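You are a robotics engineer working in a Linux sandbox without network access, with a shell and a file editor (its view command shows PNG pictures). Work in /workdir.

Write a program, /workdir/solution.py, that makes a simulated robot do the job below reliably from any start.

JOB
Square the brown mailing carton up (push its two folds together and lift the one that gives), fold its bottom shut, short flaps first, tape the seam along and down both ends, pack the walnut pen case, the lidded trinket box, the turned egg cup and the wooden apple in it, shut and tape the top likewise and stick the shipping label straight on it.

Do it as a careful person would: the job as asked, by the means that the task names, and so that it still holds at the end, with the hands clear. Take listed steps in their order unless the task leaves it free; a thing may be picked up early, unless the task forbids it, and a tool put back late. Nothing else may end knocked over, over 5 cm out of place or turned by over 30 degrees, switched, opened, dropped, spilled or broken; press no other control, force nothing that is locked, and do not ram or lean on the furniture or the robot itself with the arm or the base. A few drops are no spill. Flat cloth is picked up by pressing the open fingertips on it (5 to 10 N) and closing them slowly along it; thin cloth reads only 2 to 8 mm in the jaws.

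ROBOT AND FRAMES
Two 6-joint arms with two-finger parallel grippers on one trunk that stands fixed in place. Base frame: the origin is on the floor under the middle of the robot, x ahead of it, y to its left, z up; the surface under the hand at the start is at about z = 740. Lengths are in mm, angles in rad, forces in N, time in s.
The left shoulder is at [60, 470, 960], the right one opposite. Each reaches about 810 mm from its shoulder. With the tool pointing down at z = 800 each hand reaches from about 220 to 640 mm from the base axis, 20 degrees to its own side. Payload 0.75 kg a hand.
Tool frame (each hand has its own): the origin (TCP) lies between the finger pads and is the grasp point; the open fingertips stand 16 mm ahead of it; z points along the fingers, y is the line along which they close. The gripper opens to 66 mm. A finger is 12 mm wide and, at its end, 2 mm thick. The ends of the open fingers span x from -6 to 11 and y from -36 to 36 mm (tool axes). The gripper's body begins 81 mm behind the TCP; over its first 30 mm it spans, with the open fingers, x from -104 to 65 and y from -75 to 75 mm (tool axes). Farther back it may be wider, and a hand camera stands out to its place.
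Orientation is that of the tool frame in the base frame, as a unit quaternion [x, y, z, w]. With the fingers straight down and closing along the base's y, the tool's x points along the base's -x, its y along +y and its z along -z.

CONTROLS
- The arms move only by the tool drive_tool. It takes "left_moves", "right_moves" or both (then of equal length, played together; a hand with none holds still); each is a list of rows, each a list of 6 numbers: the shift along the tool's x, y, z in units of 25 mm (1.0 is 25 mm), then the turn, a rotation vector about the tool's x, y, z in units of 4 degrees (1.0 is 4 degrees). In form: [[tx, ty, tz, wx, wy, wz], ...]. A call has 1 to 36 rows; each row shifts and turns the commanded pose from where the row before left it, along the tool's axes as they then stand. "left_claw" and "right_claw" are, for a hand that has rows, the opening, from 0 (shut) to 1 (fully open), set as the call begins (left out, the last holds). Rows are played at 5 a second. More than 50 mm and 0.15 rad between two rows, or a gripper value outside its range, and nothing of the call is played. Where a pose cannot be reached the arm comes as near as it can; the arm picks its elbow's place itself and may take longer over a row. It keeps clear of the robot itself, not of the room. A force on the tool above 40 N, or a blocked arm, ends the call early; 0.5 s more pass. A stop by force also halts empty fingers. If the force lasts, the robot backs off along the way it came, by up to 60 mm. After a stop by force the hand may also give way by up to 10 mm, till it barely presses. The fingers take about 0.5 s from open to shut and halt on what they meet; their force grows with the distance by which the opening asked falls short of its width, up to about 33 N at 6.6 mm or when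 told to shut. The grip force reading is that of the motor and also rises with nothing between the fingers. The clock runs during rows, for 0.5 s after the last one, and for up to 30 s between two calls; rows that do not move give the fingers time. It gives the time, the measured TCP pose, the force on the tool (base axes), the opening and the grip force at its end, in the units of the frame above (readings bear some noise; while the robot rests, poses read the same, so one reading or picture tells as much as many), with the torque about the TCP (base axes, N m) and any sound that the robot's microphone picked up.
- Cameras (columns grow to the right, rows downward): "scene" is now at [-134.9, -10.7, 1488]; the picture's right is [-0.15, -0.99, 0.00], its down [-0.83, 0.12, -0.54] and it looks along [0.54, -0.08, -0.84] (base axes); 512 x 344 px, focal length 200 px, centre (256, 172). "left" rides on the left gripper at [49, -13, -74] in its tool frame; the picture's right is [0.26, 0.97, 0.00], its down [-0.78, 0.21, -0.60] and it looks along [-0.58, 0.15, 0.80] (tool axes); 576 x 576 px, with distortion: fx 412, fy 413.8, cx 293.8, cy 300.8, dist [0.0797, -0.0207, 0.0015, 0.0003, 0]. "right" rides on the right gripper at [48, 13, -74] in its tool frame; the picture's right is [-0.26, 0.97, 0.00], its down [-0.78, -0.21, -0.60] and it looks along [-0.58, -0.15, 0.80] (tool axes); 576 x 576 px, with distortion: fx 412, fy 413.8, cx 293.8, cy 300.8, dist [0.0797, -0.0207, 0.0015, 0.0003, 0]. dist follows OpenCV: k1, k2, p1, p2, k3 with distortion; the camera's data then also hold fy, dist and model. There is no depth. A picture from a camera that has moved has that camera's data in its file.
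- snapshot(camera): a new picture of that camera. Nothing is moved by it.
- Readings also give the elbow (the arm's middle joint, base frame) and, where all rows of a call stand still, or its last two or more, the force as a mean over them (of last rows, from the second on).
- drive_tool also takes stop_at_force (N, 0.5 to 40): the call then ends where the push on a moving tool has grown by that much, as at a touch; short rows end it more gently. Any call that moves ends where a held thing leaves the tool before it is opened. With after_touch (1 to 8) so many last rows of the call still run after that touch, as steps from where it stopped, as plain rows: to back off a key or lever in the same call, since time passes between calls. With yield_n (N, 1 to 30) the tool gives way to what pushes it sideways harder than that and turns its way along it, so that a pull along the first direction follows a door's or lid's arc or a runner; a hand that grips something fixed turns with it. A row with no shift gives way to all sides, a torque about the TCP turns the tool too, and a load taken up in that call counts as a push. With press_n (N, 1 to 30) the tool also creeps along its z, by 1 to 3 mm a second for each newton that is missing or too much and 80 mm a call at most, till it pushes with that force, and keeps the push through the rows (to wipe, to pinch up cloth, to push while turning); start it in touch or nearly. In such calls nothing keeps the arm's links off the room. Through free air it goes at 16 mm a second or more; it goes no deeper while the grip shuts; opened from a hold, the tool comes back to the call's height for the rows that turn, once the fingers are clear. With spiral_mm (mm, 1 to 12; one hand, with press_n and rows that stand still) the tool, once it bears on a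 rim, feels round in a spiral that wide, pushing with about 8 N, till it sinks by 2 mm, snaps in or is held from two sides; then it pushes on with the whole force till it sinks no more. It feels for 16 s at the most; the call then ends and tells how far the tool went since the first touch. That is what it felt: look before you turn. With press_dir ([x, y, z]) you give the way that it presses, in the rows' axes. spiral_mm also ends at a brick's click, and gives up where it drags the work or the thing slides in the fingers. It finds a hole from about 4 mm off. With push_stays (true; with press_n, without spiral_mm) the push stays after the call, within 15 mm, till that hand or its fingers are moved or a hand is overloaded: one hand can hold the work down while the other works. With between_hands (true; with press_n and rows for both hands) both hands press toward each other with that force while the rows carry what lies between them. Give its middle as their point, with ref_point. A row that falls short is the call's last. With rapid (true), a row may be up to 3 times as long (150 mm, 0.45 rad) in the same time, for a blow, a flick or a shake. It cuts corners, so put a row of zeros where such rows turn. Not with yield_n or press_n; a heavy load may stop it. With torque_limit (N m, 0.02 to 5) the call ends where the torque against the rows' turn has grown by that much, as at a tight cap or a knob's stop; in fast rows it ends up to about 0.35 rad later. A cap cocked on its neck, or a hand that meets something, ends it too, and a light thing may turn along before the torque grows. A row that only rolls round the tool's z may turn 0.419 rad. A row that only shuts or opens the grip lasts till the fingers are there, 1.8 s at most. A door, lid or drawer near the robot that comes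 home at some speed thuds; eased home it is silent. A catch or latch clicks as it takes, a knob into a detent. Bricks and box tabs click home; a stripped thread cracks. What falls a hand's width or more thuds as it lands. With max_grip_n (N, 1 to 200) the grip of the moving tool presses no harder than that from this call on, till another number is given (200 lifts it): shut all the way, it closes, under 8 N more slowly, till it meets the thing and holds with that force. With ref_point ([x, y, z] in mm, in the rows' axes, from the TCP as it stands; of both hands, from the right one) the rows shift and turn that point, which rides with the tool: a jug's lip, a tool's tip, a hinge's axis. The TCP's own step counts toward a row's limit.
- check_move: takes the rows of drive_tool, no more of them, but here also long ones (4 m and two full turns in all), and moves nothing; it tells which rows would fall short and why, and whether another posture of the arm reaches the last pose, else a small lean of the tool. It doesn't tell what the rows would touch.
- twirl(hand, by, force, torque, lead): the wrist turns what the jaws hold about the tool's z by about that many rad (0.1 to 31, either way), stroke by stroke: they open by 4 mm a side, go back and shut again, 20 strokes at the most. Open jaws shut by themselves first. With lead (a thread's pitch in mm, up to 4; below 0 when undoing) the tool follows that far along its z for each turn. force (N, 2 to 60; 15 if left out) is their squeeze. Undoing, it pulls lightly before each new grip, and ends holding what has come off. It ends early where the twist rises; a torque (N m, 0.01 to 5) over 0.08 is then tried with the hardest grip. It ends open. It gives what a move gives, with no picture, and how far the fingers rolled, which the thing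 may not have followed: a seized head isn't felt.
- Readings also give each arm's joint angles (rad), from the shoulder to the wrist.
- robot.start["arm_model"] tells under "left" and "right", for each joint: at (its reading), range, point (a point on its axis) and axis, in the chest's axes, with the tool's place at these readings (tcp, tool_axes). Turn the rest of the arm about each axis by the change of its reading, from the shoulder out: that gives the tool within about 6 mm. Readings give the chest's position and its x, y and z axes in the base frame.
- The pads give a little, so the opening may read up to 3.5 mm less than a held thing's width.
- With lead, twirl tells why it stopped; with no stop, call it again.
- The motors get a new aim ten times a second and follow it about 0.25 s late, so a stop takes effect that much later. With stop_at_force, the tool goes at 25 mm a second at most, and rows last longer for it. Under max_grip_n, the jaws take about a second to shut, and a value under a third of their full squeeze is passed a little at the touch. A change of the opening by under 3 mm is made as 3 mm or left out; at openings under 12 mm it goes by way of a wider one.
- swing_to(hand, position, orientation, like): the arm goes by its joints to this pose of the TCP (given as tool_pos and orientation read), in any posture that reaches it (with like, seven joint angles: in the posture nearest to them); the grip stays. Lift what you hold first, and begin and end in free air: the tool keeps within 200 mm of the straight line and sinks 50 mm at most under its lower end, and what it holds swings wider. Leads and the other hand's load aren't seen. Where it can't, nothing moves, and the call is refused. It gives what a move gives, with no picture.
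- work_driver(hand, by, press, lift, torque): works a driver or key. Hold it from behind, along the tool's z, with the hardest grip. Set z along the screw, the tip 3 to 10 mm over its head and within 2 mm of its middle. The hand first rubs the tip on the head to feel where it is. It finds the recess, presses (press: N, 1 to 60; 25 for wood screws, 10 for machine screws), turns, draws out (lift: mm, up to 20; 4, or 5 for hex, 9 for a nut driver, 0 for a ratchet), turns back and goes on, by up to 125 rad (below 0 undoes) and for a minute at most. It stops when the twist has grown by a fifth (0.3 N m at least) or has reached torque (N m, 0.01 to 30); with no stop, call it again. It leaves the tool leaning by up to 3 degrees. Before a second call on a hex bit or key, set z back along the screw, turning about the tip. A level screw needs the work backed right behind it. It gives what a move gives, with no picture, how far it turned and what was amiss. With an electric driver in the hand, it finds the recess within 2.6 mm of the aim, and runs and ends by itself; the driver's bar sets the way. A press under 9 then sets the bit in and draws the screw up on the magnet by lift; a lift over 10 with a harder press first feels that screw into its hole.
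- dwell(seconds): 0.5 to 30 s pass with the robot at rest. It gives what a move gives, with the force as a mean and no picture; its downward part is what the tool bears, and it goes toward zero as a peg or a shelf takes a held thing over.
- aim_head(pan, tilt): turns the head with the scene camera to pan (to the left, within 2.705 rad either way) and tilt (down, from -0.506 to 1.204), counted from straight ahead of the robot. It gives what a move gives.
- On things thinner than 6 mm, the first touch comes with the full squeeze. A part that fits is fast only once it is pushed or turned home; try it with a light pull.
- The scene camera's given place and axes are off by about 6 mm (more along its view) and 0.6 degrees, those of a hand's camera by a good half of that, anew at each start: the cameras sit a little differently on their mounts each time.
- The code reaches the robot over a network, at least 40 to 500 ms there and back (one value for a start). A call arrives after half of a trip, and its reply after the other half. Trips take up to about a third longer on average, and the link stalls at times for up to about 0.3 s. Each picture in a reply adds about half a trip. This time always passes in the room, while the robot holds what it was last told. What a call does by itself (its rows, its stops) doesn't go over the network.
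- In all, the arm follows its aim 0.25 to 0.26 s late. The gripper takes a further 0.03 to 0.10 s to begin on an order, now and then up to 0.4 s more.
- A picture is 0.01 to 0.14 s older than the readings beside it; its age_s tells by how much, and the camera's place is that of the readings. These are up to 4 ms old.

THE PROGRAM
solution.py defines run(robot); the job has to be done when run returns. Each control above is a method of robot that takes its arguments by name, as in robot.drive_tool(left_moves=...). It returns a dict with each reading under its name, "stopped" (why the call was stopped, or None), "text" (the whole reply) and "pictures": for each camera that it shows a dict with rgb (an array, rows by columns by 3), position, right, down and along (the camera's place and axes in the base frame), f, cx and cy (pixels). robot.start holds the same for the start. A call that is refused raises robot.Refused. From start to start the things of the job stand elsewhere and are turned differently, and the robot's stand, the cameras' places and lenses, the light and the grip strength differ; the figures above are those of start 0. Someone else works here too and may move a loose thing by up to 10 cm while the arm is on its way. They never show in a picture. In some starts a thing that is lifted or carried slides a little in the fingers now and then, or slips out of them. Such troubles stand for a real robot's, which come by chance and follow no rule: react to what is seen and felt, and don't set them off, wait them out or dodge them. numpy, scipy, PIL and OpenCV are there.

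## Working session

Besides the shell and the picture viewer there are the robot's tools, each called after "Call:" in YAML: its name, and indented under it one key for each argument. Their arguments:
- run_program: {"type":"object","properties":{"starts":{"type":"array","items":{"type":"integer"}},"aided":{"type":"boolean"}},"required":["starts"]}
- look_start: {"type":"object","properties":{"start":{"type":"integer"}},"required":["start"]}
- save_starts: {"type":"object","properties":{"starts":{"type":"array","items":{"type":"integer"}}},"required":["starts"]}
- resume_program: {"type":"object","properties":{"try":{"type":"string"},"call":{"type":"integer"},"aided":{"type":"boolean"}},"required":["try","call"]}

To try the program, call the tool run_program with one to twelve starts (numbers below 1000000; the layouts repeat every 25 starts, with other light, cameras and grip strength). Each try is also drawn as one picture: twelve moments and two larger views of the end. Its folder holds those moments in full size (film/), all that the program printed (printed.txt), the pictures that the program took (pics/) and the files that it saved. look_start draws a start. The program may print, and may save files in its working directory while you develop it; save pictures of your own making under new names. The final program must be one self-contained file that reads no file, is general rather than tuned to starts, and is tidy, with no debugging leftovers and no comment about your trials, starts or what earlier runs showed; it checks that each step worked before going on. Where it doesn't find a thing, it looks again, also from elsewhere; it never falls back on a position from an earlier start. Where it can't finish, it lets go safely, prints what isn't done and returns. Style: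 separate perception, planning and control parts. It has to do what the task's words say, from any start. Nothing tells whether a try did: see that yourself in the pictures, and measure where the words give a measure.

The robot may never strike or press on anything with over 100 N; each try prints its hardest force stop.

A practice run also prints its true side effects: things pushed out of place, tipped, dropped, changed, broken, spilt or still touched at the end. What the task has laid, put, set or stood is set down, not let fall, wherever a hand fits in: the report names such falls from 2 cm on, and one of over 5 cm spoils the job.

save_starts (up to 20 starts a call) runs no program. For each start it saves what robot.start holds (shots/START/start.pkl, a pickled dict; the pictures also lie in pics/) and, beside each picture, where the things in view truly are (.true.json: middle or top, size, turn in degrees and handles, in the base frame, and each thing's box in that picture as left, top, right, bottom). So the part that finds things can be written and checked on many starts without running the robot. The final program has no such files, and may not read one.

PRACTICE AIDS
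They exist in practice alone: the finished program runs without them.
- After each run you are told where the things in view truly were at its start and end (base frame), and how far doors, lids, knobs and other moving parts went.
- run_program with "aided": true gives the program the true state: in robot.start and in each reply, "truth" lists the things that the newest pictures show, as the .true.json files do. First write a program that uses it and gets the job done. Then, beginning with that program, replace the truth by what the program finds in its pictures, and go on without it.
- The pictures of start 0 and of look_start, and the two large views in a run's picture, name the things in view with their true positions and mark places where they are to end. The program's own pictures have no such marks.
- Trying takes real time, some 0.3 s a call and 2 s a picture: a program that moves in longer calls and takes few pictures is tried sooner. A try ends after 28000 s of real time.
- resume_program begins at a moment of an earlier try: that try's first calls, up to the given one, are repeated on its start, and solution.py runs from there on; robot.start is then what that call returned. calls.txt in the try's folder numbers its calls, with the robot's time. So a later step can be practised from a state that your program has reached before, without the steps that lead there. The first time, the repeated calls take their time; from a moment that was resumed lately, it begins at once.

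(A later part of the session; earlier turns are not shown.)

```bash
cd /workdir
cat tools/ed.py; sed -n 1,117p src/10_geometry.py | grep -n "def \|^class" ; sed -n '/^class Room/,/^def /p' src/42_routes.py; sed -n '/^def straight_paths/,/^def /p' src/40_paths.py; grep -n "^def dots" -A4 src/*.py; sed -n 300,388p src/46_planner.py
```

```text
def sub(f,a,b,n=1):
    import glob
    f=glob.glob('/workdir/src/%s*'%f)[0] if f[0].isdigit() else f
    s=open(f).read(); assert s.count(a)>=1,('missing',f,a); assert n==0 or s.count(a)==n,(f,a,s.count(a)); open(f,'w').write(s.replace(a,b))
22:class Failed(Exception):
26:def unit(v):
31:def rx(a):
36:def ry(a):
41:def rz(a):
46:def turn(vector):
50:def turn_vector(matrix):
54:def wrap(angle, period=2 * np.pi):
58:def axes(z, x):
65:class Pose:
68:    def __init__(self, p=(0, 0, 0), R=np.eye(3)):
72:    def __matmul__(self, other):
75:    def __call__(self, points):
78:    def inverse(self):
81:    def shifted(self, shift):
84:    def backed(self, distance):
88:    def turned(self, vector, about):
92:    def toward(self, other, share):
96:    def apart(self, other):
102:    def yaw(self):
106:def on_table(x, y, yaw=0.0):
114:def box_corners(pose, size):
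class Room:
    """What has to be kept clear of: blocks, and the balls of an arm."""

    def __init__(self, blocks, other=None):
        self.centres = np.array([part.pose.p for part in blocks])
        self.turns = np.array([part.pose.R for part in blocks])
        self.halves = np.array([part.size / 2 for part in blocks])
        self.rounding = np.array([[part.rounding] for part in blocks])
        self.other = other

    def clearance(self, balls):
        local = (balls[None, :, :3] - self.centres[:, None]) @ self.turns
        beyond = np.abs(local) - self.halves[:, None]
        x, y, z = beyond[..., 0] + self.rounding, beyond[..., 1] + self.rounding, beyond[..., 2]
        side = np.hypot(np.maximum(x, 0), np.maximum(y, 0)) + np.minimum(np.maximum(x, y), 0) - self.rounding
        distance = np.hypot(np.maximum(side, 0), np.maximum(z, 0)) + np.minimum(np.maximum(side, z), 0)
        least = np.min(distance - balls[:, 3])
        if self.other is not None:
            least = min(least, ball_gap(balls, self.other) - 10)
        return least


def plan_route(arm, balls, start, goal, room, held=None, margin=22.0):
def straight_paths(ways, speed, least=1, spin=None):
    """Joint paths, one step a row, for {key: (arm, joints now, poses from the present one on)}.
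    All ways have equally many poses and pass them together."""
    paths = {key: [q] for key, (_, q, _) in ways.items()}
    legs = len(next(iter(ways.values()))[2]) - 1
    step, spin = speed * ROW_TIME, spin or min(speed / 1000, 0.12)
    lengths = [max(max(np.array(way[k].apart(way[k + 1])) / [step, spin]) for _, _, way in ways.values())
               for k in range(legs)]
    lengths = np.maximum(lengths, least / legs)
    marks = np.r_[0, np.cumsum(lengths) + 1e-6 * np.arange(1, legs + 1)]
    for mark in np.linspace(0, marks[-1], int(np.ceil(marks[-1])) + 1)[1:]:
        k = min(np.searchsorted(marks, mark) - 1, legs - 1)
        for key, (arm, _, way) in ways.items():
            pose = way[k].toward(way[k + 1], (mark - marks[k]) / (marks[k + 1] - marks[k]))
            q = arm.joints(pose, paths[key][-1])
            if q is None or arm.spare(q) < -0.04 or np.max(np.abs(q - paths[key][-1])) > 0.9:
                raise Failed(f"the {arm.name} arm can't pass {np.round(pose.p)}")
            paths[key].append(q)
    return {key: path[1:] for key, path in paths.items()}


def joint_path(arm, corners, speed=170.0):
src/42_routes.py:39:def dots(places):
src/42_routes.py-40-    """Places as balls without a radius."""
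src/42_routes.py-41-    return np.pad(places, ((0, 0), (0, 1)))
src/42_routes.py-42-
src/42_routes.py-43-

def early_ways(planner, places):
    """The same for sliding the flat carton through places, squaring it at the last and standing it up."""
    place = places[-1]
    slid = place @ Pose([-30, 0, 0])
    ways = [*planner.squaring(place), planner.standing_up(lying_carton(slid, SQUARE))]
    cartons = [lying_carton(each, lean * DEG) for each, lean in ((place, 45), (place, 90), (slid, 115), (slid, 145))]
    for start, goal in zip(places, places[1:]):
        ways.append(planner.sliding(start, goal))
        cartons += [lying_carton(start.toward(goal, share), FLAT_LEAN) for share in (0.35, 0.7, 1)]
    return ways, [part for carton in cartons for part in carton.blocks()]


def slidings(start):
    """(cost, places) for the ways to shift and turn the flat carton, cheapest first."""
    plans, askew = [], [wrap(yaw * DEG - start.yaw) for yaw in (-87, -80)]
    for by in {0.0} | {np.clip(by, -most * DEG, most * DEG) for by in askew for most in (10, 20, 40) if abs(by) > 6 * DEG}:
        turning = (6 + 0.1 * abs(by) / DEG) * bool(by)
        plans.append((turning, [start] + [swung(start, by)] * bool(by)))
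        for x, y in itertools.product(range(366, 427, 12), range(-215, -105, 15)):
            place = on_table(x, y, start.yaw + by)
            cost = turning + 6 + 0.03 * (start.apart(place)[0] + np.hypot(x - 400, y + 165))
            plans += [(cost, [start, *between, place]) for between in ([[swung(start, by)], [swung(place, -by)]] if by else [[]])]
    return sorted(plans, key=lambda plan: plan[0])


def swept_room(ways, blocks):
    """The room that ways and blocks take up as low down as things stand."""
    balls = np.concatenate([each for way in ways for each in way.balls])
    return Room(blocks, balls[balls[:, 2] - balls[:, 3] < TABLE + 90])


def distance_to(room, name, pose):
    return room.clearance(dots(pose(THINGS[name].skin)))


def intrudes(room, name, pose, margin=12.0):
    return distance_to(room, name, pose) < margin


def plan_workplace(left, right, fixtures, table, things, start):
    """Where the flat carton, now at start, is best squared up: the places that it is to be slid to,
    the room that is needed for the job then, and the things that stand in it."""
    bare = Planner(left, right, fixtures + blocks_of(things, ITEMS))
    stuck = ["label"] + [name for name in ITEMS
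                         if not any(bare.takes(THINGS[name], things[name], Room(bare.blocks), ALL_GRIPS))]
    best, least = None, np.inf
    for fixed, extra in ((stuck + ["tape gun"], 0), (stuck, 30)):
        planner = Planner(left, right, fixtures + blocks_of({name: things[name] for name in fixed}))
        later = None
        for cost, places in slidings(start):
            if extra + cost >= least:
                break
            try:
                ways, blocks = early_ways(planner, places)
                later = later or later_ways(planner)
            except Failed:
                continue
            gap = min(distance_to(Room(blocks), name, things[name]) for name in fixed)
            if gap > 0:
                room = swept_room(ways + later[0], blocks + later[1])
                loose = [name for name in things if name not in fixed and intrudes(room, name, things[name])]
                cost += (extra + 3 * len(loose) + 2 * max(0, 15 - min(way.room for way in ways[:2]))
                         + 3 * max(0, 7 - gap) + sum(way.cost for way in ways))
                rooms = [room, Room(planner.blocks + lying_carton(start, FLAT_LEAN).blocks())]
                if cost < least and ("tape gun" not in loose or free_spots("tape gun", things["tape gun"], table, rooms, 1)):
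                    best, least = (places[1:], room, loose), cost
    if best is None:
        raise Failed("there is no place to square the carton up")
    return best


def free_spots(name, pose, table, rooms, count):
    """(cost, pose) for the best places on the table, clear of rooms, where a thing that is now at
    pose could stand. Cheap are those that the right arm, which packs, reaches with ease."""
    thing, shoulder, spots = THINGS[name], Arm("right").shoulder, []
    for x, y in itertools.product(range(240, 660, 20), range(-800, 400, 15)):
        outward = np.array([x, y]) - shoulder[:2]
        cost = np.clip(0.08 * (np.linalg.norm(outward) - 520), 0, 12) + 0.006 * np.hypot(x - pose.p[0], y - pose.p[1])
        yaws = {"pen case": np.arctan2(*outward[::-1]) + np.array([0, 0.5, -0.5, SQUARE]),
                "tape gun": pose.yaw + np.array([0, 0.2, -0.2, -0.4] if outward[1] < 150 else [])}
        spots += [(cost + k, on_table(x, y, yaw)) for k, yaw in enumerate(yaws.get(name, [pose.yaw]))]
    rim = cv2.convexHull(np.float32(thing.skin[thing.skin[:, 2] < 1, :2]))[:, 0]
    free = ((cost, spot) for cost, spot in sorted(spots, key=lambda each: each[0])
            if all(cv2.pointPolygonTest(table, tuple(spot([*xy, 0])[:2]), True) > 8 for xy in 0.72 * rim)
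            and not any(intrudes(room, name, spot, 18) for room in rooms))
    return list(itertools.islice(free, count))
```

```bash
cd /workdir && wc -l src/* && diff -rq src tmp/src_074
```

```text
   117 src/10_geometry.py
   110 src/20_arm.py
   172 src/25_things.py
   209 src/30_camera.py
   116 src/32_calibration.py
   179 src/34_finding.py
    94 src/40_paths.py
   180 src/42_routes.py
   179 src/44_poses.py
   388 src/46_planner.py
   262 src/50_control.py
   200 src/60_cell.py
   213 src/62_handling.py
   260 src/64_carton.py
   244 src/66_taping.py
   118 src/70_job.py
  3041 total
```

```bash
cd /workdir && cat src/64_carton.py
```

```text
# ======================================================================================
# The job: working on the carton
# ======================================================================================


def slide(cell, goal):
    """Turns the flat carton as goal is turned, or else shifts it there, with two fingertips on it."""
    body = cell.body
    track_lean(cell)
    start = cell.carton.place
    by = wrap(goal.yaw - start.yaw)
    goal = swung(start, by) if abs(by) > 5 * DEG else Pose(goal.p, start.R)
    way = cell.planner().sliding(start, goal, cell.carton.lean)
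    hand = cell.begin(way)
    body.move({hand: way[1]}, 40)
    body.bear_down(hand, 10)
    body.trace({hand: way[2]}, 14, (14, 9), extra=2, press=hand.push)
    body.press({hand: -2 * Z})
    body.move({hand: way[2].backed(60)}, 60, pushes={hand: 0 * Z})
    cell.carton = lying_carton(goal, FLAT_LEAN)


def track_lean(cell):
    """Tracks the lying carton, however far it is opened, and returns its lean in degrees."""
    cell.park()
    shapes = [lying_carton(cell.carton.place, lean * DEG) for lean in (2, 15, 30, 45, 60, 75, 90, 105)]
    return cell.track(slack=30, shapes=shapes).lean / DEG


def open_out(cell):
    """Pushes the carton's folds together and lifts the right one till the short walls stand at 78
    degrees. Returns with both hands on it."""
    body, left, right = cell.body, cell.left, cell.right
    for look in (True, False):
        place, first = cell.carton.place, min(cell.carton.lean / DEG, 77)
        stop, lift = cell.planner().squaring(cell.carton.place, cell.carton.lean / DEG)
        cell.begin(stop)
        cell.begin(lift)
        if look:
            cell.track(left, right)
    along = place.R[:, 0]

    def raise_fold(leans, push, speed):
        leans = [lean for lean in leans if lean > first - 1]
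        if leans:
            diagonal = unit(place.R @ (LONG * X + SHORT * ry(-leans[-1] * DEG)[:, 0]))
            body.move({left: [stop_pose(place, lean) for lean in leans], right: [fold_pose(place, lean) for lean in leans]},
                      speed, rows=4, pushes={left: max(push - 3, 0.8 * push) * along - 8 * Z, right: -push * diagonal})

    def gives():
        for leans, push in (([2], 6), ([2], 13), ([7], 13)):
            raise_fold(leans, push, 20)
        before = right.pose.p
        for lean, push in ((7, 24), (10, 24), (14, 22), (18, 18), (22, 14), (26, 11), (30, 8)):
            raise_fold([lean], push, 15)
        if first > 8 or 8 < (before - right.pose.p) @ along < 45:
            return True
        raise_fold([22, 14, 7, 2], 6, 30)
        return False

    body.move({left: stop_pose(place, first, 8, 15), right: lift[1].shifted(14 * Z)})
    body.settle(left, right)
    body.move({left: stop_pose(place, first, 8), right: lift[1].shifted(2 * Z)}, 40)
    body.move({left: stop[1], right: lift[1].shifted(-5 * along)}, 20)
    body.settle(right, within=0.6)
    body.press({left: -8 * Z}, 4)
    if not (gives() or gives()):
        body.press({left: 0 * Z, right: 0 * Z}, 5)
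        body.move({left: [stop_pose(place, first, 18, 4), stop[0]], right: [lift[1].shifted(8 * along), lift[0]]}, 40)
        raise Failed("neither fold gives")
    raise_fold([35, 40, 45, 50], 5, 40)
    raise_fold([57, 64, 71, 78], 3, 40)


def overfold(cell, last):
    """Goes on from open_out: rolls the right fingers on top of the fold, folds the carton on to
    the lean last (degrees) and lets it spring back."""
    body, left, right, place = cell.body, cell.left, cell.right, cell.carton.place

    def inward(lean, force):
        return {right: -force * place.R @ ry(-lean * DEG)[:, 0]}

    def arc(start, end, count):
        return [overfold_pose(place, lean) for lean in np.linspace(start, end, count)]

    body.move({right: [fold_pose(place, 76, tilt) for tilt in (-30, -10, 10, 30)]}, 100, pushes=inward(55, 3))
    body.move({right: [fold_pose(place, lean, 30) for lean in (81, 86, 92)]}, 30, pushes=inward(60, 6))
    body.move({right: [fold_pose(place, 92, 30 + 18 * share, share) for share in (0.25, 0.5, 0.75, 1)]}, 60, pushes=inward(82, 9))
    body.press({left: 0 * Z})
    body.move({left: [left.aim.shifted(10 * Z - 8 * place.R[:, 0]), left.retreat(170)]})
    body.move({right: arc(94, 112, 6)}, 30)
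    body.move({right: arc(116, last, 7)}, 40, pushes={right: 0 * Z})
    body.wait(8)
    body.move({right: arc(last, 100, 6) + [overfold_pose(place, lean).shifted(up * Z)
                                           for lean, up in ((90, 4), (80, 16), (78, 70))]}, 40)
    cell.carton = lying_carton(place @ Pose([-20, 0, 0]), SQUARE)


def stand_up(cell):
    """Stands the lying carton at the place of work, its near end up."""
    body, hand = cell.body, cell.right
    cell.park()
    way = cell.planner().standing_up(cell.track())
    cell.begin(way)
    body.move({hand: way[1:3]}, 80)
    body.arrive(hand, way[3], 80)
    body.claw(0, hand)
    if not 0.5 < hand.gap < 9:
        raise Failed("the fingers missed the carton's wall")
    body.move({hand: way[4]}, 60)
    body.move({hand: way[5:-3]})
    body.move({hand: way[-3].shifted(2 * Z)}, 40)
    body.settle(hand)
    body.claw(44, hand)
    cell.carton = way.detail
    body.move({hand: way[-2:]}, 80)
    cell.park()
    cell.track()


def tip_over(cell):
    """Lays the standing carton on its side, its open end toward the robot."""
    body = cell.body
    cell.park()
    ways = {cell.begin(way): way for way in cell.planner().tipping(cell.track())}

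    def squeeze(index):
        return {hand: -7 * way.detail[index] for hand, way in ways.items()}

    body.move({hand: way[1].shifted(5 * way.detail[0]) for hand, way in ways.items()}, 60)
    body.settle(*ways)
    body.move({hand: way[1] for hand, way in ways.items()}, 20, rows=8, pushes=squeeze(0))
    body.move({hand: way[2] for hand, way in ways.items()}, 50)
    body.move({hand: way[3:-2] for hand, way in ways.items()}, 70, pushes=squeeze(-1))
    body.move({hand: way[-2] for hand, way in ways.items()}, 30)
    body.move({hand: way[-2].shifted(3 * way.detail[-1]) for hand, way in ways.items()}, 20, rows=6,
              pushes=dict.fromkeys(ways, 0 * Z))
    cell.carton = cell.carton.placed(TIPPED).over().resting()
    body.move({hand: way[-1] for hand, way in ways.items()}, 60)
    cell.park()
    cell.track()


def spread_flaps(cell):
    """Bends both long flaps out, so that the gripper fits into the carton."""
    body = cell.body
    cell.park()
    ways = {cell.begin(way): way for way in cell.planner().spreading(cell.track(flaps=[0, 2]))}
    body.move({hand: way[1] for hand, way in ways.items()}, 60)
    body.settle(*ways)
    body.trace({hand: way[2:] for hand, way in ways.items()}, most=(6, 10))
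    body.move({hand: [way[8], way[6], way[5], way[5].shifted(50 * Z)] for hand, way in ways.items()}, 60,
              pushes=dict.fromkeys(ways, 0 * Z))
    cell.carton = cell.carton.folded(SPREAD)
    cell.park()
    if cell.track(flaps=[0, 2]).flaps[0, ::2].max() > -45 * DEG:
        raise Failed("the flaps don't stay spread")


def raise_flaps(cell):
    """Brings the long flaps upright, and draws the carton back to its place by them."""
    body = cell.body
    cell.park()
    ways = {cell.begin(way): way for way in cell.planner().raising(cell.track(flaps=[0, 2]))}
    body.move({hand: way[1] for hand, way in ways.items()}, 60)
    body.settle(*ways)
    body.claw(0, *ways)
    if not all(0.5 < hand.gap < 9 for hand in ways):
        raise Failed("the fingers missed a flap")
    shift = at_work(cell.carton).pose @ cell.carton.pose.inverse()
    body.trace({hand: way[2:-1] + [shift @ way[-1]] for hand, way in ways.items()}, most=(6, 8), extra=2)
    body.press(dict.fromkeys(ways, 0 * Z))
    body.claw(30, *ways)
    body.move({hand: hand.retreat(60) for hand in ways})
    cell.carton = at_work(cell.carton)
    cell.carton.flaps[0, ::2] = UPRIGHT * DEG
    cell.park()
    if cell.track(flaps=[0, 2]).flaps[0, ::2].min() < -28 * DEG:
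        raise Failed("the flaps don't stay up")


def fold_flaps(cell):
    """Folds the short flaps in, and the long ones so far over them that they keep them down."""
    body, left, right = cell.body, cell.left, cell.right
    cell.park()
    if cell.track(flaps=[0, 2]).flaps[0, 2] > 15 * DEG:    # it keeps the short ones down already
        return pin_flap(cell)
    if has_strayed(cell.carton, 12, 6):
        raise_flaps(cell)
    carton = cell.carton
    shut, spread = cell.planner().folding_short(carton)
    cell.begin(spread)
    cell.begin(shut)
    body.settle(left, right)
    body.trace({left: shut.poses, right: spread.poses}, astray=12)
    body.trace({right: [tip_at(carton.pose([0, -22, z]), spread[-1].R) for z in (47, 34)]}, 5)
    body.move({left: [left.aim.backed(25), left.retreat(100)]}, pushes={left: 0 * Z})
    cell.carton.flaps[0, 1::2] = 98 * DEG

    pinch = cell.planner().pinching_long(cell.track())
    cell.begin(pinch)
    body.arrive(left, pinch[1], 60)
    body.claw(0, left)
    if not 0.5 < left.gap < 9:
        raise Failed("the fingers missed the long flap")
    body.trace({left: pinch[2:-2]}, most=(6, 8))
    body.move({right: right.aim.shifted(110 * Z)}, pushes={right: 0 * Z})
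    cell.carton.flaps[0, 1:] = np.array([88, 62, 88]) * DEG

    push = cell.planner().pushing_long(cell.track(), -55, 24)
    cell.begin(push)
    body.trace({right: push[1:], left: [left.aim] * len(push[1:])}, 8, (12, 9))
    body.move({right: push[-2:3:-1] + [push[4].backed(60)]}, pushes={right: 0 * Z})
    cell.carton.flaps[0, 0] = 40 * DEG
    pin_flap(cell)
    body.move({left: pinch[-2]}, 60, pushes={left: 0 * Z})
    body.claw(16, left)
    body.move({left: pinch[-1]}, 60)
    cell.carton.flaps[0, 2] = 25 * DEG


def pin_flap(cell):
    """Presses the right hand's long flap down near its far end, which keeps the carton from sliding."""
    body, hand = cell.body, cell.right
    way = cell.planner().pushing_long(cell.track(), 68, 44)
    cell.begin(way)
    body.trace({hand: way[1:]}, 10, (6, 8))
    body.press({hand: -13 * Z})
    if (hand.pose.p - way[-1].p)[2] > 7:
        raise Failed("the long flap doesn't go down")
    cell.carton.flaps[0, 0] = SQUARE


def hold_shut(cell):
    """Presses both long flaps down with the left hand, and leaves it there. A carton that has strayed
    is drawn back to its place with both hands meanwhile."""
    body, left, right = cell.body, cell.left, cell.right
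    if not right.push.any():
        cell.park()
        cell.carton = cell.carton.folded(np.array([40, 88, 40, 88]))
        pin_flap(cell)
    carton = cell.track()
    way = cell.planner().holding_shut(carton)
    cell.begin(way)
    body.trace({left: way[1:]}, 9, (6, 12))
    body.press({left: -12 * Z})
    if (left.pose.p - way[-1].p)[2] > 7:
        raise Failed("the flaps don't go down")
    cell.carton = Carton(carton.pose, SQUARE, carton.flaps).folded(90)
    if has_strayed(carton, 25, 8):
        home = at_work(cell.carton)
        shift = home.pose @ carton.pose.inverse()
        body.trace({hand: shift @ hand.aim for hand in (left, right)}, 10, (9, 0), extra=2, press=-10 * Z)
        body.press({hand: -12 * Z for hand in (left, right)})
        cell.carton = home
    outward = cell.carton.pose.R[:, 0]
    body.move({right: [right.aim.shifted(22 * Z + 4 * outward), right.aim.shifted(70 * Z + 50 * outward)]}, 60,
              pushes={right: 0 * Z})
    cell.park(right)
    cell.track(slack=24)
```

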